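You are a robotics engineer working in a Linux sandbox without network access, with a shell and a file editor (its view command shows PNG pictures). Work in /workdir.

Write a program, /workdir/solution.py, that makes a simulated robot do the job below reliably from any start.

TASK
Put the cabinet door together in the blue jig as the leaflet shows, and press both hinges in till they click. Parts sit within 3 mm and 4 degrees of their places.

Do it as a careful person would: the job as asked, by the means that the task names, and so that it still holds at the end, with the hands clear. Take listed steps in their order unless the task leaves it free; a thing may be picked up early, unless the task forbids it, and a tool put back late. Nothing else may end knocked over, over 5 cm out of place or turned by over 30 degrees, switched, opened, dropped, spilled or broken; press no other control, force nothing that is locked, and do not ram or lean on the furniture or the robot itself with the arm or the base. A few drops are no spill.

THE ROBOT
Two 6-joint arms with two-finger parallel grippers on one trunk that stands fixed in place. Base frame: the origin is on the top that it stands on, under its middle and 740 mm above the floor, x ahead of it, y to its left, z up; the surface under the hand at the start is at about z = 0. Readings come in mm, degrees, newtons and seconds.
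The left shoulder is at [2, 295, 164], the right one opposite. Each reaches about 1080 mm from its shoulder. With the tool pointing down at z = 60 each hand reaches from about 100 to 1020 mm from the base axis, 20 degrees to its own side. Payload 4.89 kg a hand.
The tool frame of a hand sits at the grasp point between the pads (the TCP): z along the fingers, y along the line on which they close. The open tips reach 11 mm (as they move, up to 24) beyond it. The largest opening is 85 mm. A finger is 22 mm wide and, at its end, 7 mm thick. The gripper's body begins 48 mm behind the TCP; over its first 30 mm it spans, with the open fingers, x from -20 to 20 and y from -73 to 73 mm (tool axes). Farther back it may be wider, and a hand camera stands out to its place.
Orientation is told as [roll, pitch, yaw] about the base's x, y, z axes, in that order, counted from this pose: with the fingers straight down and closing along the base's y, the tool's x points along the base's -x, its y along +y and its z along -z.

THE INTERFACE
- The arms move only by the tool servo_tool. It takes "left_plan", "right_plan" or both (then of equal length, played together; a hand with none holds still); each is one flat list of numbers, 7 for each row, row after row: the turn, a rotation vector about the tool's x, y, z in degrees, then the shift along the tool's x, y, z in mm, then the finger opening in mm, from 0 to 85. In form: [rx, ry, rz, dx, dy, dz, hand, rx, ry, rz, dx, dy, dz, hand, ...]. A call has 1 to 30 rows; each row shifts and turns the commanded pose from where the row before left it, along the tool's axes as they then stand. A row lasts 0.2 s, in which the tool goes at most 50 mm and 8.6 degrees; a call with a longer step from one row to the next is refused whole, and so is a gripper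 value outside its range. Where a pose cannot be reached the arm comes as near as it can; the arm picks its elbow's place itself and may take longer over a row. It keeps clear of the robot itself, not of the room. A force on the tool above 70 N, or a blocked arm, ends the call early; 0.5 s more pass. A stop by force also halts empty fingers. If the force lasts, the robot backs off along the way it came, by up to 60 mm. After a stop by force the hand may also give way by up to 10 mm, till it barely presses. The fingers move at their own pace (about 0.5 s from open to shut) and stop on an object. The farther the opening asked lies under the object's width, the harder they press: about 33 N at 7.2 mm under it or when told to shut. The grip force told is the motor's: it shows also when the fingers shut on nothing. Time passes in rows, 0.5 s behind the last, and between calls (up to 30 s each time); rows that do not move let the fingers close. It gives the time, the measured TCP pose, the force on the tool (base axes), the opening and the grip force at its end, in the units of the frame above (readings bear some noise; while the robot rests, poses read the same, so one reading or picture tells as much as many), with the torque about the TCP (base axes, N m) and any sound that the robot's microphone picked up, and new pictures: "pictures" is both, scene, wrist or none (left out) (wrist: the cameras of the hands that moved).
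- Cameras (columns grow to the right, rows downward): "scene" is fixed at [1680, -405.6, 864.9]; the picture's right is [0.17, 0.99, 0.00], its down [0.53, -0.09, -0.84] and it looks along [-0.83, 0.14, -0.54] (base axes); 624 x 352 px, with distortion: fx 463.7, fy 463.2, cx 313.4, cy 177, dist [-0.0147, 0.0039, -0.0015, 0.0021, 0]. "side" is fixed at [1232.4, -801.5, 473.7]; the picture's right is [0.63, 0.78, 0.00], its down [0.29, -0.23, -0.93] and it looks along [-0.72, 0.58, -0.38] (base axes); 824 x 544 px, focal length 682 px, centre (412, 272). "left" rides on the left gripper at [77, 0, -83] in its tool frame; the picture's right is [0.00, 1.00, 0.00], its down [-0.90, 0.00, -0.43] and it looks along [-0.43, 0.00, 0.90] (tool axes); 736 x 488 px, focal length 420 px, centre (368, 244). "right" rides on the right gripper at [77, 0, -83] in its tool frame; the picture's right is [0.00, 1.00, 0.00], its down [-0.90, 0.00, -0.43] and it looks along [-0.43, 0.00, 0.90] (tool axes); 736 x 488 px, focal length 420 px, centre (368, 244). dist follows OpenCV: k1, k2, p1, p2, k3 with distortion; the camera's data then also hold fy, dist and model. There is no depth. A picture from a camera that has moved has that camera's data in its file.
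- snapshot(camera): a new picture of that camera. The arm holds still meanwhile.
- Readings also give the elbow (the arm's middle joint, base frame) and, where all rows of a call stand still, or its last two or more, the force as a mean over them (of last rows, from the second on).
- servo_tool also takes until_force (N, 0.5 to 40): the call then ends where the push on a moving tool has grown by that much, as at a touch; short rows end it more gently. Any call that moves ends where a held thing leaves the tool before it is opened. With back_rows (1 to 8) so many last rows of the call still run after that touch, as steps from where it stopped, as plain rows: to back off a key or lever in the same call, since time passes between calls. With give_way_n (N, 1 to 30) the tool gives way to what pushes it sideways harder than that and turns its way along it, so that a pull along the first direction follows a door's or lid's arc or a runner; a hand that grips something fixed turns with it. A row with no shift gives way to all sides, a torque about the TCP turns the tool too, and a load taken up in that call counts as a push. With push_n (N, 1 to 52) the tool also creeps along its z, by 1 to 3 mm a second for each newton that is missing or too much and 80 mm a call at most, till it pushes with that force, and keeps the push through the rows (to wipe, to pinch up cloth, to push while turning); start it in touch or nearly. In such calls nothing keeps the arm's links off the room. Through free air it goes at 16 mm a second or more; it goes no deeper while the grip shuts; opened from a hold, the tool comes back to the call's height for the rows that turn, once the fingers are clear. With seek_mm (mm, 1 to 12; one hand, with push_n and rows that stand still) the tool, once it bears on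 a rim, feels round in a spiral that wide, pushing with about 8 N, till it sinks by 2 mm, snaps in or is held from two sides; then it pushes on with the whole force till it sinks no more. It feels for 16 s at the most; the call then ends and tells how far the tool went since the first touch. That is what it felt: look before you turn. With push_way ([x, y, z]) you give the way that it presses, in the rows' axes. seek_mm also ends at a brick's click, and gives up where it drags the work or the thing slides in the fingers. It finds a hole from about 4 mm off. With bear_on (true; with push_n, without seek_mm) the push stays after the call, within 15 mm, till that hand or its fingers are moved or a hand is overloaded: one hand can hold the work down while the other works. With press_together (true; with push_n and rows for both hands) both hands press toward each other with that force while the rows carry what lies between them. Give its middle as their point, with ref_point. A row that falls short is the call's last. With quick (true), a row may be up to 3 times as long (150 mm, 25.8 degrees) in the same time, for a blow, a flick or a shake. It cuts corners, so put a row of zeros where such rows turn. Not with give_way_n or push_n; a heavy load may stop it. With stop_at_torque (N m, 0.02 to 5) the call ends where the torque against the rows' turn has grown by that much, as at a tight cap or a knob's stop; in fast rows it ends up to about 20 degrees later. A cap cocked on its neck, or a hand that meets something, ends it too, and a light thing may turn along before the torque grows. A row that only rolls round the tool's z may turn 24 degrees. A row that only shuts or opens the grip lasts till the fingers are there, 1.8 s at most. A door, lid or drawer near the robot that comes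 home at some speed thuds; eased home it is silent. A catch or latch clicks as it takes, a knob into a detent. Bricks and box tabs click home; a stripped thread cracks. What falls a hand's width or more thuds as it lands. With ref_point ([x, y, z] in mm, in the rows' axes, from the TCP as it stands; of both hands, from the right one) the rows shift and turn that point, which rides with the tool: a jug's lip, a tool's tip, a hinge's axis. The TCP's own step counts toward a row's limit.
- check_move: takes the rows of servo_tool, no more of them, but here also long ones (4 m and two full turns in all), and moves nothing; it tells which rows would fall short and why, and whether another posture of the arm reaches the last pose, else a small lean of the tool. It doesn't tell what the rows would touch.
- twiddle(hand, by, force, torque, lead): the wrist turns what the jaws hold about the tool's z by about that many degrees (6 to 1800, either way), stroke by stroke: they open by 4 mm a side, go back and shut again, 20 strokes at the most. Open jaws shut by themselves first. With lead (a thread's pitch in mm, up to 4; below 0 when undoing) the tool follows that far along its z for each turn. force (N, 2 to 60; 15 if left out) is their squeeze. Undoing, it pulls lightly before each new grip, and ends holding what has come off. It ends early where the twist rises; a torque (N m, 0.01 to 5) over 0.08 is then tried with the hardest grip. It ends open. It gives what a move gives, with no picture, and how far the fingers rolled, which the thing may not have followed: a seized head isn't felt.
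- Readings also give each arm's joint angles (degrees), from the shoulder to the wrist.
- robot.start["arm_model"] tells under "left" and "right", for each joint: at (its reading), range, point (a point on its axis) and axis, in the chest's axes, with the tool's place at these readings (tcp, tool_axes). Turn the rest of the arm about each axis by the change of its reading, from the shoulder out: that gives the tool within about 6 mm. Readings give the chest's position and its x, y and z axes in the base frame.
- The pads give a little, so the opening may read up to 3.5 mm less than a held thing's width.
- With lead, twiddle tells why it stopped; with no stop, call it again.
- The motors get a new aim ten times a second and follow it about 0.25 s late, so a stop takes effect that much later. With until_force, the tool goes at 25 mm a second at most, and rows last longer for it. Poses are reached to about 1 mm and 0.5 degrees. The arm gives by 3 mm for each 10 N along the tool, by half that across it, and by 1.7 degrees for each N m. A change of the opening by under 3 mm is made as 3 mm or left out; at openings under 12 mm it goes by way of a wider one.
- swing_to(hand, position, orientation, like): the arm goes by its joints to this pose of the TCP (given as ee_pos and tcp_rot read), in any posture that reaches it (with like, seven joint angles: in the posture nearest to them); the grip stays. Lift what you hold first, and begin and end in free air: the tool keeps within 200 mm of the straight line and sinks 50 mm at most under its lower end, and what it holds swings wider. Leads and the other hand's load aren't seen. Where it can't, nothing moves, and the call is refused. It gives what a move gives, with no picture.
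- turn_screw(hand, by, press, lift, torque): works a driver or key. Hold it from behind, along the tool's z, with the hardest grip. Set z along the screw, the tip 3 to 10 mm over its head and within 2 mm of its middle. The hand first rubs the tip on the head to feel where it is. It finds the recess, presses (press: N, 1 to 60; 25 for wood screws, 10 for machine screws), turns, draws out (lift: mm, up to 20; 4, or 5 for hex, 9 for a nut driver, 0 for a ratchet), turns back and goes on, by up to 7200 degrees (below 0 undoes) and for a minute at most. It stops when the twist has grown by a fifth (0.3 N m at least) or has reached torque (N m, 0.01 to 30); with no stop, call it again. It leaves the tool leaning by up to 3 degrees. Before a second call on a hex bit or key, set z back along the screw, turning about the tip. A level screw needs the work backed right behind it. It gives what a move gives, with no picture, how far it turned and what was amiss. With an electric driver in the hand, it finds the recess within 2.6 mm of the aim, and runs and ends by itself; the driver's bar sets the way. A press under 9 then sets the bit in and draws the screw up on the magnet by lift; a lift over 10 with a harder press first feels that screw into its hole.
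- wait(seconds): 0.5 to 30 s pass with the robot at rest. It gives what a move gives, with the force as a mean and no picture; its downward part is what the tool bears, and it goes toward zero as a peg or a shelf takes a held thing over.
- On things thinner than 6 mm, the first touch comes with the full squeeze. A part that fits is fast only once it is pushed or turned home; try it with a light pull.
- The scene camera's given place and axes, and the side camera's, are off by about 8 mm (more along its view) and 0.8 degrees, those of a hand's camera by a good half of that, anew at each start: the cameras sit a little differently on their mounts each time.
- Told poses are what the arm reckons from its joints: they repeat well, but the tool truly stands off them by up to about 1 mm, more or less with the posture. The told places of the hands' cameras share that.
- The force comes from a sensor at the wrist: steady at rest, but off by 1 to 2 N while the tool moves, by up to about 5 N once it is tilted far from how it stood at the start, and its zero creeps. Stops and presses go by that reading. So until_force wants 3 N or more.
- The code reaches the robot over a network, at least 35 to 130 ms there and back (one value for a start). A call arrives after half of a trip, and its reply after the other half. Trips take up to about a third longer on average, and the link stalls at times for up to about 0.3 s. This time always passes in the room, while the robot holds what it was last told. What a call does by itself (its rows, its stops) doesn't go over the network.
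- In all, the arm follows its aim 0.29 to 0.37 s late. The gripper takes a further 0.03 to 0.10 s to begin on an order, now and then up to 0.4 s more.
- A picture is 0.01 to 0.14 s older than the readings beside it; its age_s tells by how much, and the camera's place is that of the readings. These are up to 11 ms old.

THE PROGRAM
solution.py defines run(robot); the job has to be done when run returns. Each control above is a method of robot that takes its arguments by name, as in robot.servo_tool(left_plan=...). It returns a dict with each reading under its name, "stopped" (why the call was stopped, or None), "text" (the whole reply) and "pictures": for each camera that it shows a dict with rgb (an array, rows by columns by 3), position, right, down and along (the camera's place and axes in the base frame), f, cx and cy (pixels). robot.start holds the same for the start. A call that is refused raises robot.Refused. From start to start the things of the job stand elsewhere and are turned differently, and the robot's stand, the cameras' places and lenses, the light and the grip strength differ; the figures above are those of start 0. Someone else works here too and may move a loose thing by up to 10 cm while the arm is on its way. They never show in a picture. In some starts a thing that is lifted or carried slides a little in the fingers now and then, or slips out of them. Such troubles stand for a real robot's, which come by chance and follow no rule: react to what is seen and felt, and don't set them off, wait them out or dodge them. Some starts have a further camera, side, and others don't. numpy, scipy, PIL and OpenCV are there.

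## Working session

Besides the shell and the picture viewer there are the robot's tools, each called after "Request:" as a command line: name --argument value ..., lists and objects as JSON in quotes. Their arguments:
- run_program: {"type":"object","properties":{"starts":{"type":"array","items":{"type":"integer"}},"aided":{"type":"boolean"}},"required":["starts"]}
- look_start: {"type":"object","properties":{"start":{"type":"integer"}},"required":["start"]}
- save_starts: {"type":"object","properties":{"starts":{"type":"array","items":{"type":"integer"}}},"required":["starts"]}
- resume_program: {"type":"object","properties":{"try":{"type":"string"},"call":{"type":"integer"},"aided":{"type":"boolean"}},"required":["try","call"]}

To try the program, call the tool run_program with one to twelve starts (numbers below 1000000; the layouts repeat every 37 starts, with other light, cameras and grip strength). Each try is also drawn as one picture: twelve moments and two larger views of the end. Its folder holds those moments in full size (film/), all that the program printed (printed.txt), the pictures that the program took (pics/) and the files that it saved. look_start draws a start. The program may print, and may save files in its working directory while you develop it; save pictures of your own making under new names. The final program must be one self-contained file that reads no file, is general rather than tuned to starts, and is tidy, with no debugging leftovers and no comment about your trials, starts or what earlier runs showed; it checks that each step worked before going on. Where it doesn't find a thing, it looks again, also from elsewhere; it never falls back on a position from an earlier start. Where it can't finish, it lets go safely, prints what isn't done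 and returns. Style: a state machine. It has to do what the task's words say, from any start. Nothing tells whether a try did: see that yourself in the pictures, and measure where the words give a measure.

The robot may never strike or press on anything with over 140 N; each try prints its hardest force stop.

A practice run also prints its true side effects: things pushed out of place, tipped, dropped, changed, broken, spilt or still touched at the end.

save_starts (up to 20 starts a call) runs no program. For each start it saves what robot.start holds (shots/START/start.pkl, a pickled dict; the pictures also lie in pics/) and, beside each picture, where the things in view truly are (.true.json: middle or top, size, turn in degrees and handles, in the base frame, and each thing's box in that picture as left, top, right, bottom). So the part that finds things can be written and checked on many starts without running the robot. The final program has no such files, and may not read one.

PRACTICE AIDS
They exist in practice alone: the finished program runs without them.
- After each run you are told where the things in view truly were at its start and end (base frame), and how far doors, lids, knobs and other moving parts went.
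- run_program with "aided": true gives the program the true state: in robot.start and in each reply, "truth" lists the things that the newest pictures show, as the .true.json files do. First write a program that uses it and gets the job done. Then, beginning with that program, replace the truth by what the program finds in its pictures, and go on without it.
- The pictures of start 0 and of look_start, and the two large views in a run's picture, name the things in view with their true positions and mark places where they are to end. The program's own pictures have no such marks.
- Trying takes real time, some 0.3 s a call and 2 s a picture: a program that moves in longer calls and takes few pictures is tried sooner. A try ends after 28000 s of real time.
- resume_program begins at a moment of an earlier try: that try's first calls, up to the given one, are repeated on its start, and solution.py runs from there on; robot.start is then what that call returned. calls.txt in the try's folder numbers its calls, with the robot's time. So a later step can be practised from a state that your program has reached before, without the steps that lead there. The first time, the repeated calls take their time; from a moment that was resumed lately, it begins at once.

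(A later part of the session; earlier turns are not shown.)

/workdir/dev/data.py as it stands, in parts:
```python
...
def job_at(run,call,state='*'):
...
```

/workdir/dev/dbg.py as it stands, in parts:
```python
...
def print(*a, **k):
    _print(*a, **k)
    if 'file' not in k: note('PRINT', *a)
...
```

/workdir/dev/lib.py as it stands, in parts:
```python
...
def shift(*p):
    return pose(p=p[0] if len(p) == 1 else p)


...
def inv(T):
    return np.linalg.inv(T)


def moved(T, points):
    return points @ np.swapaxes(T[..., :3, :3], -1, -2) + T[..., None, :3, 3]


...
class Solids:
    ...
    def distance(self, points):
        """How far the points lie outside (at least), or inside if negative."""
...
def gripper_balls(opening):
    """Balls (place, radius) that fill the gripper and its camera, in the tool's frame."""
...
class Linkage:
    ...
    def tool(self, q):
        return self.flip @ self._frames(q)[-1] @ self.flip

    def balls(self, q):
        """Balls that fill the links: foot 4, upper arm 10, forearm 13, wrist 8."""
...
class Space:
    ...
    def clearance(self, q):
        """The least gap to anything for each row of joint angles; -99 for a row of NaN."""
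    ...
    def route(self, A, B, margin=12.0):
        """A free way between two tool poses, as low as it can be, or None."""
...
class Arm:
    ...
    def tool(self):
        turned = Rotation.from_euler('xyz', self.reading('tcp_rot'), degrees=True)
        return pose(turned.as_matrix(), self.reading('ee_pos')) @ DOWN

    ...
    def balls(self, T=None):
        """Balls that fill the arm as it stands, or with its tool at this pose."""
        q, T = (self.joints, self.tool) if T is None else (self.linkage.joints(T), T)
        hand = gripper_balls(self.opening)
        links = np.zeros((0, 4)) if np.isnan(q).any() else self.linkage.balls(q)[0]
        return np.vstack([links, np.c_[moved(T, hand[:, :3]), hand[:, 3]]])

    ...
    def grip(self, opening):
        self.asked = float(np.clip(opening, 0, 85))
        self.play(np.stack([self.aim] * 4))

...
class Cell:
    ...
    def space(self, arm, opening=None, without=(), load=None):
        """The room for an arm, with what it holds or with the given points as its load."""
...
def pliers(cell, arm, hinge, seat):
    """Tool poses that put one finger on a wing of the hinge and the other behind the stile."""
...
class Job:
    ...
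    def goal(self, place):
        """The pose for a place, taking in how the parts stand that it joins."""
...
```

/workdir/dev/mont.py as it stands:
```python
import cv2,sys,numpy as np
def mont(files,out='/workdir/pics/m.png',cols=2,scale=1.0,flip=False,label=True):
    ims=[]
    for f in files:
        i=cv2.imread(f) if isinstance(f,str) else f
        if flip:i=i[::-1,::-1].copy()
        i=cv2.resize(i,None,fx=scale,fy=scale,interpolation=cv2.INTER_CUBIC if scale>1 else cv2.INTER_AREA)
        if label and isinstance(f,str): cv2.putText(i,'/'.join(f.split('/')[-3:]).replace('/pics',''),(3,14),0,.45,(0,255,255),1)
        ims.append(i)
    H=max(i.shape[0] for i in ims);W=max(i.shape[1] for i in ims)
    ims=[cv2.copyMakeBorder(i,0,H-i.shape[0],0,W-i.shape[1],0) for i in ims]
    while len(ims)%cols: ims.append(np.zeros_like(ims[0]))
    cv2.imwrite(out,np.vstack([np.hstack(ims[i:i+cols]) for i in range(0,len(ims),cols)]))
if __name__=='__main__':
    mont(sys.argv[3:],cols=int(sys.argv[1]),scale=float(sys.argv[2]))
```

```bash
cd /workdir/dev; export OMP_NUM_THREADS=1; cat > t17.py <<'E'
from data import *
for run,call in (('026_start16',631),('026_start16',819)):
    j=job_at(run,call,'press');c=j.cell;arm=j.worker;K=inv(c.kit.pose)
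    place=[p for p in j.hinges if p.part][0]
    tools=pliers(c,arm,place.part,j.goal(place));print(len(tools))
    arm.grip(35);sp=c.space(arm)
    w=sp.route(arm.tool,tools[0]@shift(0,0,-60))
    hs=place.part.solids
    print(len(w))
    for q in w[::max(1,len(w)//28)]:
        A=arm.linkage.balls(q)[0];T=arm.linkage.tool(q)[0];H=gripper_balls(35);A=np.vstack([A,np.c_[moved(T,H[:,:3]),H[:,3]]])
        d=hs.distance(A[:,:3])-A[:,3];print((K@T)[:3,3].round(0),(K@T)[:3,2],q.round(0),sp.clearance(q).round(1),d.min().round(1),d.argmin())
    break
E
python t17.py; ls ../runs/026_start16/film
```

```text
8
79
[ 85. -59. 226.] [0.01 0.97 0.25] [ 28.  64.  40.  -2. 106.   5.] [-4.] 2.0 15
[ 85. -59. 226.] [0.01 0.97 0.25] [ 28.  64.  40.  -2. 106.   5.] [-4.] 2.0 15
[ 87. -57. 227.] [0.04 0.98 0.2 ] [ 27.  62.  41.   1. 105.   6.] [6.6] 12.6 15
[ 88. -54. 229.] [0.07 0.99 0.15] [ 27.  60.  42.   3. 104.   8.] [18.5] 24.5 15
[ 90. -52. 230.] [0.1  0.99 0.1 ] [ 27.  59.  43.   6. 103.  10.] [27.5] 33.5 16
[ 91. -49. 232.] [0.12 0.99 0.05] [ 26.  57.  45.   8. 102.  11.] [33.4] 33.4 41
[ 93. -46. 233.] [ 0.14  0.99 -0.  ] [ 26.  55.  46.  11. 101.  13.] [30.5] 30.5 41
[ 94. -44. 235.] [ 0.16  0.99 -0.05] [ 26.  53.  48.  14. 100.  15.] [27.3] 27.3 51
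[ 96. -41. 236.] [ 0.17  0.98 -0.11] [ 25.  50.  50.  17. 100.  16.] [23.9] 23.9 51
[ 97. -38. 238.] [ 0.19  0.97 -0.16] [25. 48. 52. 20. 99. 18.] [20.4] 20.4 51
[ 99. -36. 239.] [ 0.2   0.96 -0.22] [25. 46. 54. 23. 98. 20.] [17.1] 17.1 51
[100. -33. 241.] [ 0.2   0.94 -0.27] [25. 44. 56. 26. 98. 22.] [13.7] 13.7 51
[102. -30. 242.] [ 0.21  0.92 -0.33] [25. 41. 58. 29. 97. 24.] [10.5] 10.5 51
[103. -28. 244.] [ 0.21  0.9  -0.38] [24. 39. 60. 32. 97. 26.] [7.2] 7.2 51
[105. -25. 245.] [ 0.21  0.88 -0.43] [24. 37. 63. 35. 97. 27.] [4.7] 4.7 51
[106. -22. 247.] [ 0.2   0.85 -0.48] [24. 34. 65. 38. 97. 29.] [3.] 3.0 46
[108. -20. 248.] [ 0.19  0.83 -0.53] [24. 32. 67. 41. 96. 31.] [1.] 1.0 60
[109. -17. 250.] [ 0.18  0.8  -0.58] [24. 29. 70. 45. 96. 33.] [-0.3] -0.3 41
[111. -15. 251.] [ 0.17  0.76 -0.62] [24. 27. 72. 48. 96. 35.] [-3.] -3.0 56
[112. -12. 253.] [ 0.15  0.73 -0.66] [24. 25. 74. 51. 96. 37.] [-3.7] -3.7 56
[114.  -9. 254.] [ 0.14  0.7  -0.71] [25. 22. 77. 54. 97. 39.] [-1.7] -1.7 57
[115.  -7. 256.] [ 0.11  0.66 -0.74] [25. 20. 79. 57. 97. 41.] [-0.3] -0.3 57
[117.  -4. 257.] [ 0.09  0.62 -0.78] [25. 18. 81. 61. 97. 44.] [1.2] 1.2 58
[118.  -1. 259.] [ 0.07  0.58 -0.81] [25. 15. 84. 64. 98. 46.] [0.9] 0.9 64
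[120.   1. 260.] [ 0.04  0.54 -0.84] [26. 13. 86. 67. 98. 48.] [-0.5] -0.5 64
[121.   4. 262.] [ 0.01  0.5  -0.86] [26. 11. 88. 70. 99. 50.] [-1.] -1.0 64
[123.   7. 263.] [-0.03  0.46 -0.89] [ 27.   8.  91.  73. 100.  52.] [1.7] 1.7 64
[124.   9. 265.] [-0.06  0.42 -0.91] [ 27.   6.  93.  76. 101.  55.] [5.2] 5.2 64
[126.  12. 266.] [-0.1   0.38 -0.92] [ 28.   4.  95.  79. 102.  57.] [8.5] 8.8 64
[127.  14. 268.] [-0.13  0.34 -0.93] [ 29.   2.  97.  82. 103.  59.] [9.1] 12.5 64
[129.  17. 269.] [-0.17  0.3  -0.94] [ 29.   0.  99.  85. 104.  62.] [9.4] 16.1 64
[130.  20. 271.] [-0.21  0.26 -0.94] [ 30.  -1. 102.  88. 106.  64.] [9.6] 19.8 64
[132.  22. 272.] [-0.25  0.22 -0.94] [ 31.  -3. 104.  91. 107.  67.] [9.9] 22.8 41
[133.  25. 274.] [-0.29  0.18 -0.94] [ 32.  -5. 106.  94. 109.  69.] [10.3] 24.0 41
[135.  28. 275.] [-0.33  0.14 -0.93] [ 34.  -6. 108.  97. 111.  72.] [10.7] 24.7 82
[136.  30. 277.] [-0.37  0.1  -0.92] [ 35.  -8. 110. 100. 113.  75.] [11.1] 25.2 82
[138.  33. 278.] [-0.42  0.07 -0.91] [ 36.  -9. 111. 102. 115.  77.] [11.6] 25.8 82
[139.  36. 280.] [-0.46  0.03 -0.89] [ 37. -10. 113. 105. 117.  80.] [11.1] 26.4 82
[141.  38. 281.] [-0.5   0.   -0.87] [ 39. -11. 115. 108. 120.  83.] [12.8] 27.1 82
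[141.  38. 281.] [-0.5   0.   -0.87] [ 39. -11. 115. 108. 120.  83.] [12.8] 27.1 82
00_0s.png
01_94s.png
02_139s.png
03_261s.png
04_417s.png
05_684s.png
06_943s.png
07_1291s.png
08_1590s.png
09_1997s.png
10_2364s.png
11_2808s.png
```

```bash
cd /workdir; cat > dev/slips.py <<'E'
import re,glob,sys,collections
rows=[]
for f in sorted(glob.glob('/workdir/runs/0[2-9][0-9]_*/log.txt')):
    if int(f.split('/')[3][:3])<int(sys.argv[1]): continue
    kind=plan=None;t0=None;cur=None
    for l in open(f):
        if l.startswith('   ') and ' x [' in l and ' sup ' in l: kind=l.strip().split(' [')[0]
        if l.startswith('plan '): plan=(kind,re.sub(r'\s+',' ',l)[5:].split('] [')[0:2],l.rstrip().split('] [')[-1])
        if l.startswith('STATE'): t=float(l.split()[2]);st=l.split()[1]
        if l.startswith('gripped'): cur=[f.split('/')[3],plan,l.split()[1],'',t];rows.append(cur)
        if l.startswith('measured') and cur and not cur[3]:
            v=[float(x) for x in l.split('[')[1].split(']')[0].split()]
            if max(map(abs,v[:3]))>3.5: cur[3]='slid %s'%v
        if 'PRINT' in l and 'slipped' in l and cur: cur[3]='SLIP '+st
for r in rows:
    if r[3] or float(r[2])<3: print(r[0],r[1],r[2],r[3])
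print(len(rows))
print(collections.Counter((r[1][0],r[1][1][0].split('[')[1].replace('-','')) for r in rows if r[1] and r[1][0]=='rail').most_common(12))
E
python dev/slips.py 22
```

```text
024_start14 ('rail', ['right line_up 3.45 81.00 [ 0. 19.48 -10. ', ' 0. -1. 0.'], '121.5   40.09 134.   180.     0.     0.  ]') 56.80 SLIP carry
024_start14 ('panel', ['right line_up 4.57 29.60 [-0. 0. 24.4', ' 0. 0. -1.'], ' -0.26  40.11 133.    -0.    -0.     0.05]') 6.00 slid [-0.13, 0.05, -5.48, -0.0, 0.01, 0.01]
024_start14 ('hinge', ['left hand_over 4.71 25.80 [14.44 0. 19.31', ' 0.97 0. -0.26'], ' 114.43 -106.76  302.03   -3.21  -25.08  177.68]') 16.00 slid [5.52, -0.54, -9.76, 0.17, -12.63, 0.42]
024_start8 ('plain stile', ['right hand_over 5.28 73.00 [-25. 22.48 0. ', '-0. -1. 0.'], '262.36 -90.18 265.7   19.    19.98  96.39]') 18.80 slid [0.95, -0.97, -9.14, -0.18, -7.3, 0.04]
024_start8 ('rail', ['right line_up 3.30 81.00 [ 0. -24.98 10. ', '0. 1. 0.'], '121.5   39.77 134.    -0.     0.     0.  ]') 56.90 SLIP carry
024_start8 ('hinge', ['left line_up 2.84 39.80 [33.31 0. 29.06', '-0.26 0. -0.97'], '-83.96  29.73 222.56  69.45 -69.3   69.22]') 16.10 slid [-2.42, 0.2, -3.77, 0.63, 0.64, 0.73]
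024_start9 ('rail', ['right line_up 2.52 81.00 [ 0. 16.87 19.74', ' 0. -0.87 -0.5 '], '-121.5    39.88  134.     -0.     -0.    180.  ]') 56.70 SLIP carry
024_start9 ('rail', ['right line_up 2.45 81.00 [ 0. -13.78 -13.78', '0. 0.71 0.71'], '-121.5    39.87  134.      0.    180.      0.  ]') 57.30 SLIP carry
026_start10 ('plain stile', ['right line_up 4.30 43.00 [-0. 0. 29.79', ' 0. 0. -1.'], '0. 0. 0.]') 18.70 slid [0.26, 0.06, -4.09, -0.28, -0.03, -0.01]
026_start10 ('rail', ['right line_up 3.11 81.00 [ 0. 13.32 15.04', ' 0. -0.97 -0.26'], '0. 0. 0.]') 56.80 SLIP carry
026_start11 ('rail', ['right line_up 2.50 73.00 [ 0. -18.82 31.04', ' 0. 0.97 -0.26'], '0. 0. 8.]') 57.70 slid [0.59, 4.67, 0.58, 0.51, 0.23, -8.59]
026_start13 ('rail', ['right line_up 3.40 73.00 [ 0. 13.98 -10. ', ' 0. -1. 0.'], '0. 0. 0.]') 56.70 SLIP carry
026_start13 ('panel', ['right line_up 4.57 29.60 [-0. 0. 24.4', ' 0. 0. -1.'], '0. 0. 0.]') 6.10 slid [-0.59, -1.12, -40.67, -0.28, 0.37, 0.09]
026_start16 ('plain stile', ['right line_up 4.30 43.00 [-0. 0. 29.79', ' 0. 0. -1.'], '0. 0. 0.]') 18.90 SLIP take
026_start16 ('plain stile', ['right hand_over 5.86 67.00 [-25. -22.48 0. ', '0. 1. 0.'], '-8.  0.  0.]') 0.00 
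026_start16 ('bored stile', ['right lay_down 11.82 43.00 [-0. 0. 24.29', ' 0. 0. -1.'], '-8.  0.  0.]') 18.90 SLIP carry
026_start16 ('plain stile', ['right hand_over 6.23 67.00 [ 25. -24.98 0. ', '0. 1. 0.'], '8. 0. 0.]') 0.00 
026_start16 ('plain stile', ['right hand_over 7.48 67.00 [25. 24.98 0. ', '-0. -1. 0.'], '0. 0. 0.]') 18.90 slid [-2.1, -0.89, -4.01, -0.17, 2.67, -0.09]
026_start16 ('rail', ['right line_up 2.52 81.00 [ 0. 16.87 19.74', ' 0. -0.87 -0.5 '], '0. 0. 0.]') 57.40 slid [0.79, -0.12, -5.29, 2.03, 0.01, -0.58]
026_start20 ('panel', ['right line_up 4.57 29.60 [-0. 0. 24.4', ' 0. 0. -1.'], '0. 0. 0.]') 5.90 SLIP carry
026_start22 ('plain stile', ['right line_up 4.30 43.00 [-0. 0. 29.79', ' 0. 0. -1.'], '0. 0. 0.]') 18.80 slid [-0.87, -0.8, -19.63, -0.47, 0.15, -0.01]
026_start22 ('hinge', ['right line_up 2.18 39.80 [39.19 0. 26.62', '-0.5 0. -0.87'], '0. 0. 0.]') 15.90 slid [1.72, 0.91, -6.69, 0.23, -4.4, 0.04]
026_start9 ('plain stile', ['right line_up 4.30 43.00 [-0. 0. 29.79', ' 0. 0. -1.'], '0. 0. 0.]') 18.90 SLIP take
026_start9 ('plain stile', ['right hand_over 5.48 81.00 [-25. -24.98 0. ', '0. 1. 0.'], '0. 0. 0.]') 0.00 
026_start9 ('plain stile', ['right hand_over 6.24 81.00 [-25. -22.48 0. ', '0. 1. 0.'], '0. 0. 0.]') 56.70 SLIP carry
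189
[(('rail', ' 0. 16.87 19.74'), 11), (('rail', '8. 0. 36.29'), 7), (('rail', ' 0. 24.98 10. '), 6), (('rail', ' 0. 13.98 10. '), 5), (('rail', ' 0. 13.32 15.04'), 5), (('rail', ' 0. 13.78 23.78'), 3), (('rail', ' 0. 19.48 10. '), 2), (('rail', ' 0. 18.82 15.04'), 2), (('rail', ' 0. 18.82 31.04'), 2), (('rail', ' 0. 13.98 18. '), 2), (('rail', ' 0. 9.74 34.87'), 1), (('rail', ' 0. 24.98 26. '), 1)]
```

```bash
cd /workdir/dev; export OMP_NUM_THREADS=1; cat > t18.py <<'E'
from data import *
for f in sorted(glob.glob('/workdir/runs/02[2-9]_*/log.txt')):
    L=open(f).read().split('\n');run=f.split('/')[3]
    for i,l in enumerate(L):
        if 'PRINT' in l and 'slipped' in l:
            call=int(L[i+1].split()[3])
            d=pickle.load(open(f'/workdir/runs/{run}/s{call:03d}_recover.pkl','rb'));K=inv(d['kit'])
            aim,_,_,grasp,_=d['arms'][d['worker']];T=K@aim@grasp
            nxt=[g for g in sorted(glob.glob(f'/workdir/runs/{run}/s*_choose.pkl')) if int(g.split('/')[-1][1:].split('_')[0])>call]
            P=nxt and pickle.load(open(nxt[0],'rb'))['parts'][d['part']]
            print(run,call,l[6:40],'from',(K@d['origin'])[:3,3].round(0),'at',T[:3,3].round(0),'->',P and ((K@P[1])[:3,3].round(0),(K@P[1])[2,:3]))
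E
python t18.py; grep -v hardest ../runs/026_start20/log.txt | grep -A22 "panel slipped" | cut -c1-160
```

```text
024_start14 140 carry: the rail slipped in the rig from [-321.   -9.   22.] at [-200.  -26.  143.] -> (array([-243.,  -16.,   22.]), array([-0.,  1.,  0.]))
024_start8 131 carry: the rail slipped in the rig from [-233. -158.   20.] at [-64. -56. 143.] -> (array([-97., -51.,  28.]), array([-0.01,  0.99, -0.12]))
024_start9 174 carry: the rail slipped in the rig from [-263.   86.   22.] at [-263.   86.  194.] -> (array([-264.,   84.,   23.]), array([-0.02, -1.  ,  0.01]))
024_start9 215 carry: the rail slipped in the rig from [-264.   84.   22.] at [-244.   76.  296.] -> []
026_start10 111 carry: the rail slipped in the rig from [-404. -131.   21.] at [-404. -132.   58.] -> (array([-416., -128.,   21.]), array([-0.14,  0.98, -0.13]))
026_start13 129 carry: the rail slipped in the rig from [-304.   67.   20.] at [-305.   67.  205.] -> (array([-306.,   66.,   22.]), array([-0.01, -1.  , -0.  ]))
026_start16 38 take: the plain stile slipped in t from [  0. -58.  39.] at [  1. -57.  73.] -> (array([  1., -86.,  22.]), array([ 0.  , -1.  ,  0.01]))
026_start16 125 carry: the bored stile slipped in  from [ 96. -21.  40.] at [  -7. -130.  101.] -> (array([ 26., -91.,  60.]), array([ 0., -0.,  1.]))
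026_start20 198 carry: the panel slipped in the ri from [295.  41.  73.] at [282.  40. 314.] -> (array([284.,  40.,  74.]), array([ 0., -0.,  1.]))
026_start9 39 take: the plain stile slipped in t from [ -0. -58.  41.] at [ -0. -58.  76.] -> (array([  1., -25.,  22.]), array([-0.  , -1.  ,  0.01]))
026_start9 107 carry: the plain stile slipped in  from [ 24. -51.  22.] at [ 209. -107.  263.] -> []
PRINT carry: the panel slipped in the right hand
STATE recover 441.40 198
STATE survey 441.40 198
kit [ 535.06 -187.58    0.25   -0.05   -0.08  135.03] 0.87 [array([-4.62, -2.36, -0.73, -0.05,  0.4 ,  0.35]), array([ 0.19,  4.49, -2.49, -0.23, -0.11,  0.1 ])
there rail 0.88 1818.68 1.00 [-0.02  0.03 -0.03  0.06  0.03  0.02]
there rail 0.86 1918.53 1.00 [-0.01 -0.02 -0.03 -0.04  0.    0.  ]
   panel [283.8  40.3  73.9] x [-1. -0.  0.] up [ 0. -0.  1.] sup 0.94 980 cover 0
   plain stile [-0.3 40.1 53. ] x [ 1. -0. -0.] up [-0.    0.01  1.  ] sup 0.93 2533 cover 0
   bored stile [  -0.  -124.6   40.9] x [ 1.  0. -0.] up [-0. -0.  1.] sup 0.95 1503 cover 0
   rail [122.   39.5 134.3] x [ 1. -0. -0.] up [-0.  0.  1.] sup 0.87 1918 cover 0
   rail [-122.1   40.2  134.5] x [-1. -0.  0.] up [0. 0. 1.] sup 0.90 1774 cover 0
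   hinge [394.  -85.   28.2] x [-0.34  0.89 -0.3 ] up [-0.3   0.    0.95] sup 0.83 972 cover 0
   hinge [229.  100.8  28.4] x [ 0.9   0.31 -0.31] up [-0.31  0.01  0.95] sup 0.83 864 cover 0
STATE choose 510.10 228
choose panel [0.] [  0.  40. 133.]
STATE locate 510.10 228
   panel [284.1  39.5  73. ] x [-1.   -0.01  0.  ] up [0.   0.01 1.  ] sup 0.76 307 cover 0.96
STATE plan 556.00 233
plan right line_up 4.57 29.60 [-0.   0.  24.4] [ 0.  0. -1.] [-1.  0. -0.] [  0.    39.91 133.     0.     0.    -0.25] [0. 0. 0.]
STATE take 556.00 233
there panel 0.95 78.00 1.00 [-0.   -0.25  0.19  0.1   0.61 -0.04]
there panel 1.00 38.00 1.00 [ 0.   -0.29 -3.26  0.11 -0.79 -0.3 ]
gripped 5.90 [-1.3 -1.   0.4] [ 0.28 -0.34 -0.31  0.27  0.05  0.15]
```

```bash
cd /workdir && ls && wc -l src/*.py && cat src/p3_robot.py
```

```text
dev
lay.py
pics
runs
shots
solution.py
src
src_020
src_022b
src_026
start0
   201 src/p1_geom.py
    77 src/p2_shapes.py
   204 src/p3_robot.py
   269 src/p4_vision.py
   226 src/p4b_search.py
   280 src/p5_arm.py
   237 src/p6_grasp.py
   744 src/p7_job.py
  2238 total


# ---------------------------------------------------------------- the robot's build

HANDS = ('left', 'right')
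DOWN = np.diag([-1.0, 1, -1, 1])
MIRROR = np.diag([1.0, -1, 1, 1])
CAMERA = axes((-0.4288, 0, 0.9034), Y, (77, 0, -83))
UPPER_ARM, FOREARM, SIDESTEP, WRIST, TOOL = 425.0, 392.0, 134.0, 100.0, 242.0
# Joint ranges, narrowed to one posture that stays off the singular ones.
JOINT_LOW = np.array([-120, -60, 6, -64, 12, -173.0])
JOINT_HIGH = np.array([120, 108, 160, 254, 168, 173.0])
JOINT_SPARE = np.array([4, 4, 8, 4, 4, 5.0])    # what a pose to work in keeps from their ends
PARKED = {'left': shift(400, 440, 400) @ DOWN, 'right': shift(400, -440, 400) @ DOWN}
TRUNK = np.array([(0, 0, z, 75.0) for z in range(0, 900, 60)])


def tip_reach(opening):
    """How far the finger tips stand beyond the TCP."""
    return np.sqrt(57.15 ** 2 - (opening / 2 - 5.2) ** 2) - 32.7


def gripper_clouds(opening):
    y, z = opening / 2, tip_reach(opening)
    clouds = [prism(0, (-19, 19), [(-20, -48), (20, -48), (44, -82), (38, -102), (-38, -102), (-44, -82)])]
    for s in SIDES:
        clouds += [box((-11, 11), (s * y, s * (y + 7.3)), (z - 37.5, z)),
                   box((-8, 8), (s * (y + 7), s * (y + 13.5)), (z - 38, z - 6)),
                   prism(0, (-19, 19), [(s * (y + 1), z - 38), (s * (y + 14), z - 38), (s * (y + 32), z - 45),
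                                        (s * (65 + opening / 10), -72), (s * 40, -88), (s * 7, -80)])]
    return clouds


def gripper_balls(opening):
    """Balls (place, radius) that fill the gripper and its camera, in the tool's frame."""
    y, z = opening / 2, tip_reach(opening)
    balls = [(0, 0, -h, 42) for h in (120, 150, 180)] + [(84, 0, -99, 24), (55, 0, -114, 13), (-41, 0, -101, 28)]
    for s in SIDES:
        balls += [(x, s * (y + 3.6), z - h, 3.7) for x in (-7.5, 0, 7.5) for h in (3.3, 9, 16, 24, 33)]
        balls += [(x, s * (y + 9.5), z - h, 4.3) for x in (-4, 4) for h in (10, 17, 24, 31)]
        inner = np.linspace((y + 7.5, z - 44), (13, -72), 4)
        outer = np.linspace((y + 23, z - 51), (57 + opening / 10, -70), 4)
        balls += [(x, s * a, b, 8.5) for x in (-11, 11) for a, b in np.vstack([inner, outer])]
        balls += [(0, s * 8, -66, 19), (0, s * 30, -84, 21)]
    return np.array(balls, float)


class Linkage:
    """The kinematics of one arm; the left one is the right one's mirror image."""

    def __init__(self, hand, start):
        self.flip = MIRROR if hand == 'left' else np.eye(4)
        foot = np.add(start['chest position'], start['arm_model'][hand]['point'][0])
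        self.base = self.flip[:3, :3] @ foot

    def _frames(self, q):
        q = np.atleast_2d(q)
        turret = shift(self.base) @ turn(Z, q[:, 0])
        upper = turret @ turn(Y, q[:, 1])
        fore = upper @ shift(0, 0, UPPER_ARM) @ turn(Y, q[:, 2])
        wrist = fore @ shift(0, SIDESTEP, FOREARM) @ turn(Y, -q[:, 3])
        tool = wrist @ shift(WRIST, 0, 0) @ turn(X, 90 - q[:, 4]) @ turn(Z, -q[:, 5]) @ DOWN @ shift(0, 0, TOOL)
        return turret, upper, fore, wrist, tool

    def tool(self, q):
        return self.flip @ self._frames(q)[-1] @ self.flip

    def balls(self, q):
        """Balls that fill the links: foot 4, upper arm 10, forearm 13, wrist 8."""
        links = ([(0, 0, -110, 70), (0, 0, -50, 66), (0, 0, 15, 66), (0, 70, 0, 64)],
                 [(0, 138, h, 50) for h in range(70, 360, 56)]
                 + [(0, 150, 0, 70), (0, 150, UPPER_ARM, 70), (0, 80, UPPER_ARM, 62), (0, 20, UPPER_ARM, 62)],
                 [(0, 7, h, 44) for h in range(55, 360, 38)] + [(0, -22, FOREARM, 48)]
                 + [(0, y, FOREARM, 62) for y in (15, 55, 95)],
                 [(x, 0, 0, 46) for x in (-25, 10, 45, 75)],
                 [(0, 0, -h, 45) for h in (210, 240, 260, 275)])
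        rows = []
        for T, link in zip(self._frames(q), map(np.array, links)):
            places = moved(self.flip @ T, link[:, :3])
            rows.append(np.concatenate([places, np.broadcast_to(link[:, 3:], places.shape[:2] + (1,))], -1))
        return np.concatenate(rows, 1)

    def joints(self, T, spare=0):
        """Joint angles for tool poses; a row of NaN where there are none."""
        T = (self.flip @ T @ self.flip).reshape(-1, 4, 4)
        w = T[:, :3, 3] - TOOL * T[:, :3, 2] - self.base
        with np.errstate(invalid='ignore'):
            reach = np.hypot(w[:, 0], w[:, 1])
            q0 = np.arctan2(w[:, 1], w[:, 0]) - np.arcsin(SIDESTEP / reach)
            M = turn(Z, -np.degrees(np.nan_to_num(q0))) @ T @ DOWN
            pitch = np.arctan2(M[:, 0, 2], M[:, 2, 2])
            x = np.sqrt(reach ** 2 - SIDESTEP ** 2) - WRIST * np.cos(pitch)
            z = w[:, 2] + WRIST * np.sin(pitch)
            q2 = np.arccos((x * x + z * z - UPPER_ARM ** 2 - FOREARM ** 2) / (2 * UPPER_ARM * FOREARM))
            q1 = np.arctan2(x, z) - np.arctan2(FOREARM * np.sin(q2), UPPER_ARM + FOREARM * np.cos(q2))
            q = np.degrees(np.c_[q0, q1, q2, q1 + q2 - pitch, np.arccos(np.clip(-M[:, 1, 2], -1, 1)),
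                                 -np.arctan2(M[:, 1, 0], M[:, 1, 1])])
        q[:, 3] = (q[:, 3] + 90) % 360 - 90
        q[~((q >= JOINT_LOW + spare) & (q <= JOINT_HIGH - spare)).all(1)] = np.nan
        return q


def ball_gap(a, b):
    """The least gap between two sets of balls, for each row of the first."""
    apart = np.linalg.norm(a[..., :, None, :3] - b[..., None, :, :3], axis=-1)
    return (apart - a[..., :, None, 3] - b[..., None, :, 3]).min((-1, -2))


class Space:
    """The room that one arm has among the things and beside the other arm."""

    LINK_MARGIN = 6.0

    def __init__(self, linkage, solids, neighbour, opening, load=None, kit=None):
        self.linkage, self.solids, self.kit = linkage, solids, kit
        self.neighbour = np.vstack([neighbour, TRUNK])
        self.hand = gripper_balls(opening)
        self.load = np.zeros((0, 4)) if load is None else np.c_[load, np.zeros(len(load))]

    def clearance(self, q):
        """The least gap to anything for each row of joint angles; -99 for a row of NaN."""
        q = np.atleast_2d(q)
        gaps = np.full(len(q), -99.0)
        valid = ~np.isnan(q).any(1)
        if not valid.any():
            return gaps
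        links, T = self.linkage.balls(q[valid]), self.linkage.tool(q[valid])
        ridden = np.vstack([self.hand, self.load])
        hand = np.concatenate([moved(T, ridden[:, :3]), np.tile(ridden[:, 3:], (len(T), 1, 1))], -1)
        free = np.concatenate([links[:, 4:] + [0, 0, 0, self.LINK_MARGIN], hand], 1)
        things = (self.solids.distance(free[..., :3]) - free[..., 3]).min(1)
        coarse = np.concatenate([links[:, 4:], hand[:, :6], hand[:, 6::4]], 1)
        apart = np.array([(cdist(balls[:, :3], self.neighbour[:, :3]) - self.neighbour[:, 3]).min(1)
                          for balls in coarse.swapaxes(0, 1)]).T
        robot = np.min([(apart - coarse[..., 3]).min(1), ball_gap(coarse[:, 18:], links[:, :14]) - 12,
                        ball_gap(coarse[:, 30:], links[:, 14:23])], 0)
        gaps[valid] = np.minimum(things, np.where(robot > 22, np.inf, robot - 22))
        if len(self.load) and self.kit is not None:
            middle = moved(inv(self.kit) @ T, self.load[:, :3].mean(0)[None])[:, 0]
            gaps[np.flatnonzero(valid)[middle[:, 1] < -215]] = -99
        return gaps

    def line(self, A, B):
        """Joint angles along the tool's straight way from A to B, or None."""
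        distance, angle = gap(A, B)
        q = self.linkage.joints(between(A, B, np.linspace(0, 1, 2 + int(max(distance / 6, angle / 2)))))
        return None if np.isnan(q).any() or abs(np.diff(q, axis=0)).max() > 20 else q

    @staticmethod
    def sweep(a, b):
        return np.linspace(a, b, 2 + int(np.max(abs(b - a) / [0.7, 0.7, 0.8, 2, 2, 4])))

    def is_free(self, path, margin):
        return (path is not None and self.clearance(path[::8]).min() >= margin
                and self.clearance(path).min() >= margin)

    def crossings(self, A, B):
        """Ways from A to B: straight, straight with the wrist unwinding, and by the joints."""
        yield self.line(A, B)
        a, b = self.linkage.joints(np.stack([A, B]))
        if not np.isnan(a + b).any():
            sweep = self.sweep(a, b)
            T = self.linkage.tool(sweep)
            T[:, :3, 3] = np.linspace(A[:3, 3], B[:3, 3], len(T))
            q = self.linkage.joints(T)
            if not np.isnan(q).any() and abs(np.diff(q, axis=0)).max() < 20:
                yield q
            yield sweep

    def route(self, A, B, margin=12.0):
        """A free way between two tool poses, as low as it can be, or None."""
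        ends = self.linkage.joints(np.stack([A, B]), -2 * JOINT_SPARE).clip(JOINT_LOW + 0.1, JOINT_HIGH - 0.1)
        if np.isnan(ends).any():
            return None
        A, B = self.linkage.tool(ends)
        tight = np.minimum(self.clearance(ends) - 1, margin)
        low, high = sorted([A[2, 3], B[2, 3]])
        for level in [0] + [z for z in np.arange(low + 30, 460, 35) if z > high - 200]:
            over_a, over_b = (shift(0, 0, max(level - T[2, 3], 0)) @ T for T in (A, B))
            up, down = self.line(A, over_a), self.line(over_b, B)
            if self.is_free(up, tight[0]) and self.is_free(down, tight[1]):
                need = min(margin, *(self.clearance(np.stack([up[-1], down[0]])) - 1)) if level == 0 else margin
                for across in self.crossings(over_a, over_b):
                    if self.is_free(across, need):
                        return np.vstack([up, across, down])
        return self.wander(*ends, tight.min())

    def wander(self, a, b, margin):
        """A free way by the joints over one or two random stops, or None."""
        middle = (a + b) / 2 - [0, 12, 5, 0, 0, 0]
        stops = np.clip(middle + RNG.normal(size=(150, 6)) * [22, 18, 22, 35, 25, 50], JOINT_LOW, JOINT_HIGH)
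        stops = stops[self.clearance(stops) > margin + 10]
        stops = stops[np.argsort((abs(stops - a) + abs(stops - b)).sum(1))][:40]
        from_a, to_b = [], []
        for q in stops:
            if self.is_free(self.sweep(a, q), margin):
                from_a.append(q)
            if self.is_free(self.sweep(q, b), margin):
                to_b.append(q)
        pairs = sorted(itertools.product(from_a, to_b), key=lambda pair: abs(pair[0] - pair[1]).sum())
        for p, q in pairs[:30]:
            if self.is_free(self.sweep(p, q), margin):
                return np.vstack([self.sweep(a, p), self.sweep(p, q), self.sweep(q, b)])
        return None
```

```bash
cd /workdir && cat src/p1_geom.py src/p2_shapes.py
```

```text
"""Assembles the cabinet door in the blue jig and presses both hinges in.

Lengths are in mm, angles in degrees, forces in N; a pose is a 4x4 matrix.
The kit's frame lies under the middle of the green board: x along the jig,
y toward the jig's back, z up.  One hand works while the other one watches.
"""
import collections
import contextlib
import copy
import itertools

import cv2
import numpy as np
from scipy.spatial import ConvexHull, cKDTree
from scipy.spatial.distance import cdist
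from scipy.spatial.transform import Rotation

RNG = np.random.default_rng(1)
X, Y, Z = np.eye(3)


# ---------------------------------------------------------------- geometry

def unit(v):
    v = np.asarray(v, float)
    return v / np.maximum(np.linalg.norm(v, axis=-1, keepdims=True), 1e-12)


def pose(R=np.eye(3), p=(0, 0, 0)):
    """A pose, or a stack of them, from rotations and places."""
    R, p = np.asarray(R, float), np.asarray(p, float)
    T = np.zeros(np.broadcast_shapes(R.shape[:-2], p.shape[:-1]) + (4, 4))
    T[..., :3, :3], T[..., :3, 3], T[..., 3, 3] = R, p, 1
    return T


def shift(*p):
    return pose(p=p[0] if len(p) == 1 else p)


def turn(axis, angle):
    vector = np.multiply.outer(np.asarray(angle, float), unit(axis))
    return pose(Rotation.from_rotvec(vector, degrees=True).as_matrix())


def axes(z, x, p=(0, 0, 0)):
    """The pose with this z axis whose x axis comes nearest to x."""
    z = unit(z)
    y = unit(np.cross(z, x))
    return pose(np.stack([np.cross(y, z), y, z], -1), p)


def inv(T):
    return np.linalg.inv(T)


def moved(T, points):
    return points @ np.swapaxes(T[..., :3, :3], -1, -2) + T[..., None, :3, 3]


def from_step(step):
    """The pose of a step: a shift and a rotation vector."""
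    step = np.asarray(step, float)
    return pose(Rotation.from_rotvec(step[..., 3:], degrees=True).as_matrix(), step[..., :3])


def to_step(T):
    return np.concatenate([T[..., :3, 3], Rotation.from_matrix(T[..., :3, :3]).as_rotvec(degrees=True)], -1)


def gap(A, B):
    """The distance and the angle between two poses."""
    step = to_step(inv(A) @ B)
    return np.linalg.norm(step[..., :3], axis=-1), np.linalg.norm(step[..., 3:], axis=-1)


def between(A, B, shares):
    return A @ from_step(np.multiply.outer(shares, to_step(inv(A) @ B)))


def box(x, y, z):
    return np.array(list(itertools.product(x, y, z)), float)


def prism(axis, span, outline):
    return np.array([np.insert(np.array(p, float), axis, s) for s in span for p in outline])


def ring(x, y, radius, count=24):
    a = (np.arange(count) + 0.5) * 2 * np.pi / count
    return np.c_[x + radius * np.cos(a), y + radius * np.sin(a)]


def spaced(a, b, step):
    """Points along the line from a to b."""
    n = max(1, int(round(np.linalg.norm(np.subtract(b, a)) / step)))
    return a + np.outer((np.arange(n) + 0.5) / n, np.subtract(b, a))


def thinned(points, spacing):
    """Those of the points that keep this far from the ones kept before them."""
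    kept = []
    while len(points):
        kept.append(points[0])
        points = points[np.linalg.norm(points - points[0], axis=1) > spacing]
    return np.array(kept)


class Solids:
    """A union of convex solids, each given by the planes of its faces."""

    def __init__(self, faces):
        self.faces = list(faces)
        self.planes = np.vstack(self.faces)
        self.first = np.cumsum([0] + [len(f) for f in self.faces[:-1]])

    @classmethod
    def around(cls, clouds):
        return cls(np.unique(ConvexHull(c).equations.round(5), axis=0) for c in clouds)

    def at(self, T):
        back = inv(T)
        return Solids(f @ back for f in self.faces)

    def __add__(self, other):
        return Solids(self.faces + other.faces)

    def near(self, points, reach):
        """Only the solids that come within reach of the points."""
        close = [f for f in self.faces if (points @ f[:, :3].T + f[:, 3]).max(1).min() < reach]
        return Solids(close or self.faces[:1])

    def distance(self, points):
        """How far the points lie outside (at least), or inside if negative."""
        flat = points.reshape(-1, 3).astype(np.float32).T
        least = np.full(flat.shape[1], np.inf, np.float32)
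        for f in self.faces:
            f = f.astype(np.float32)
            np.minimum(least, (f[:, :3] @ flat + f[:, 3:]).max(0), out=least)
        return least.reshape(points.shape[:-1])

    def hit(self, origin, rays, grown=0.0):
        """Per ray: the share of its length at which it enters a solid, and which solid."""
        rays = rays.astype(np.float32).T
        nearest = np.full(rays.shape[1], np.inf, np.float32)
        which = np.full(rays.shape[1], -1)
        for i, f in enumerate(self.faces):
            slope = f[:, :3].astype(np.float32) @ rays
            slope[slope == 0] = 1e-9
            t = (grown - f[:, :3] @ origin - f[:, 3]).astype(np.float32)[:, None] / slope
            enter = np.where(slope < 0, t, 0).max(0)
            met = (enter < np.where(slope > 0, t, np.inf).min(0)) & (enter < nearest)
            nearest[met], which[met] = enter[met], i
        return nearest, which


class Shape:
    """A thing's solids, with points on its edges and on its faces, and feelers for what it would touch.

    marks are outlines that show on a face: (corner points, the face's normal).
    """

    def __init__(self, clouds, step, marks=()):
        self.solids = Solids.around(clouds)
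        self.corners = np.vstack(clouds)
        rows = []
        for cloud in clouds:
            hull = ConvexHull(cloud)
            normals = hull.equations[:, :3]
            for i, k in itertools.product(range(len(normals)), range(3)):
                j = hull.neighbors[i, k]
                if j > i and normals[i] @ normals[j] < 0.95:
                    a, b = cloud[np.delete(hull.simplices[i], k)]
                    rows += [(p, unit(b - a), normals[i], normals[j]) for p in spaced(a, b, step)]
        rows = np.array(rows)
        a = np.arange(24)[:, None] * np.pi / 12 + 0.1
        across = np.cross(rows[:, 1], rows[:, 2])
        around = rows[:, None, 0] + 0.1 * (rows[:, None, 2] * np.cos(a) + across[:, None] * np.sin(a))
        filled = (self.solids.distance(around) < 0).mean(1)
        rows = list(rows[(abs(filled - 0.5) > 0.02) & (filled < 0.9)])
        for outline, normal in marks:
            for a, b in zip(outline, np.roll(outline, 1, 0)):
                rows += [(p, unit(b - a), normal, normal) for p in spaced(a, b, step)]
        rows = np.array(rows, float)
        self.edges, self.tangents, self.sides = rows[:, 0], rows[:, 1], rows[:, 2:]
        self.skin, self.normals = self._cover(clouds)
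        self.feelers = np.vstack([thinned(self.corners[ConvexHull(self.corners).vertices], 5),
                                  thinned(np.vstack([self.edges, self.skin]), 14)])
        self.middle = (self.corners.min(0) + self.corners.max(0)) / 2
        self.outline = RNG.permutation(len(rows))
        self.step, self.weights = step, np.ones(len(rows))

    def _cover(self, clouds, count=600):
        hulls = [ConvexHull(c) for c in clouds]
        triangles = np.vstack([h.points[h.simplices] for h in hulls])
        normals = np.vstack([h.equations[:, :3] for h in hulls])
        area = np.linalg.norm(np.cross(*(triangles[:, 1:] - triangles[:, :1]).swapaxes(0, 1)), axis=1)
        pick = RNG.choice(len(area), count, p=area / area.sum())
        points = np.einsum('nk,nkj->nj', RNG.dirichlet([1, 1, 1], count), triangles[pick])
        outer = self.solids.distance(points + 0.3 * normals[pick]) > 0
        return points[outer], normals[pick][outer]


# ---------------------------------------------------------------- the kit

SIDES = (-1, 1)
DOOR_Y = 40.0            # the door's middle plane in the jig
BOARD_Z = 12.0
SLOT_Z = 24.0            # the floor of the jig's slot
BORE_X, BORE_Z = 85.0, 6.0
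LIP = np.array([(3.3, 19), (9.5, 19), (9.5, 28.6), (3.2, 27.9)])       # the section of a groove's wall
PANEL_CLIPS = shift(295, DOOR_Y, 73.5)


def kit_solids():
    """The board, the jig, and the dark holders on the board: hinge holder, rail rack, panel clips."""
    y = DOOR_Y
    board = [box((-410, 410), (-160, 160), (0, 12))]
    jig = [np.vstack([box((-175, 175), (8, 133), (12, 22.5)), box((-173.5, 173.5), (9.5, 131.5), (SLOT_Z,))])]
    holders = [box((195, 365), (-140, -84.5), (12, 26)), box((195, 365), (-52.5, -44.5), (12, 28))]
    for s in SIDES:
        jig += [prism(0, (-168.5, 168.5), [(y + s * 9.9, SLOT_Z), (y + s * 22, SLOT_Z), (y + s * 22, 52.3),
                                           (y + s * 12.9, 52.3), (y + s * 9.9, 46)]),
                prism(1, (y - 22, y + 9.9), [(s * 150.5, SLOT_Z), (s * 168.5, SLOT_Z), (s * 168.5, 124.2),
                                             (s * 154.5, 124.2), (s * 150.5, 116)]),
                prism(0, (s * 141, s * 168.5), [(y + 9.9, SLOT_Z), (110, SLOT_Z), (64, 226.4),
                                                (y + 13.9, 226.4), (y + 9.9, 218)])]
        holders += [box((-365, -195), (-90 + s * 4.5, -90 + s * 25), (12, 26.3))]
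        holders += [box((x - 9, x + 9), (y + s * 3.5, y + s * 17.5), (12, 34)) for x in (225, 365)]
    return board, jig, holders


def stile_shape(groove, bored):
    """x runs along it, y through it; the groove lies toward z times groove."""
    clouds = [box((-150, 150), (-9.5, 9.5), (-28.5 * groove, 19 * groove))]
    clouds += [prism(0, (-150, 150), LIP * (s, groove)) for s in SIDES]
    marks = []
    for s in SIDES if bored else ():
        holes = [ring(s * BORE_X, BORE_Z, 17.5)] + [ring(s * BORE_X + d, BORE_Z - 9.5, 4, 8) for d in (-22.5, 22.5)]
        marks += [(prism(1, (-9.5,), hole), -Y) for hole in holes]
    shape = Shape(clouds, 4, marks)
    # The bores and the groove's rim tell which way round it lies.
    rim = (abs(shape.edges[:, 1]) < 3.5) & (shape.edges[:, 2] * groove > 27)
    shape.weights[rim | (shape.sides[:, 0] == shape.sides[:, 1]).all(1)] = 3
    return shape


def rail_shape():
    """z runs along it, y through it; the groove lies toward -x."""
    clouds = [box((-19, 28.5), (-9.5, 9.5), (-53, 53))]
    for s in SIDES:
        clouds += [prism(2, (-53, 53), LIP[:, ::-1] * (-1, s)),
                   prism(0, (-18.4, 28.3), [(-3, s * 53), (3, s * 53), (2.3, s * 61.9), (-2.3, s * 61.9)])]
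    shape = Shape(clouds, 2.5)
    # The tenons' ends tell on which side the groove lies.
    shape.weights[(abs(shape.edges[:, 2]) > 53.5) & (abs(shape.edges[:, 0]) > 18.2)] = 5
    return shape


def hinge_shape():
    """The origin is the cup's middle under the flange; x runs along the arm, z out of the door."""
    clouds = [np.vstack([prism(2, (-11.6,), ring(0, 0, 16.5, 20)), prism(2, (0,), ring(0, 0, 17, 20))]),
              prism(2, (0, 1.2), ring(0, 0, 18.3, 24)),
              box((-17.8, -1.4), (-31, 31), (0, 1.2)),
              box((-0.4, 13), (-4.8, 4.8), (1.2, 11.3)),
              np.vstack([box((12.8, 63.8), (-6.5, 6.5), (3.2,)), box((12.8, 64.1), (-8, 8), (14.7,)),
                         box((13.9, 62.5), (-6.1, 6.1), (17,))])]
    clouds += [prism(2, (-11, 0), ring(-9.5, s * 22.5, 3.7, 8)) for s in SIDES]
    patch = prism(2, (1.2,), [(-11, -10.5), (-11, 10.5), (14, 10.5), (14, -10.5)])
    return Shape(clouds, 2, [(patch, Z)])


KIT = Shape(sum(kit_solids(), []), 7)
KIT_COLOURS = np.repeat(np.arange(3), [len(group) for group in kit_solids()])
SHAPES = {'plain stile': stile_shape(1, False), 'bored stile': stile_shape(-1, True), 'rail': rail_shape(),
          'panel': Shape([box((-101.5, 101.5), (-2.8, 2.8), (-61.5, 61.5))], 4), 'hinge': hinge_shape()}
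TABLE = Solids([np.array([[0, 0, 1.0, 0], [0, -1, 0, -215]])])
LEAFLET_SPACE = Solids.around([prism(0, (-590, 0), [(155, 0), (335, 268), (640, 268), (640, 0)])])
```

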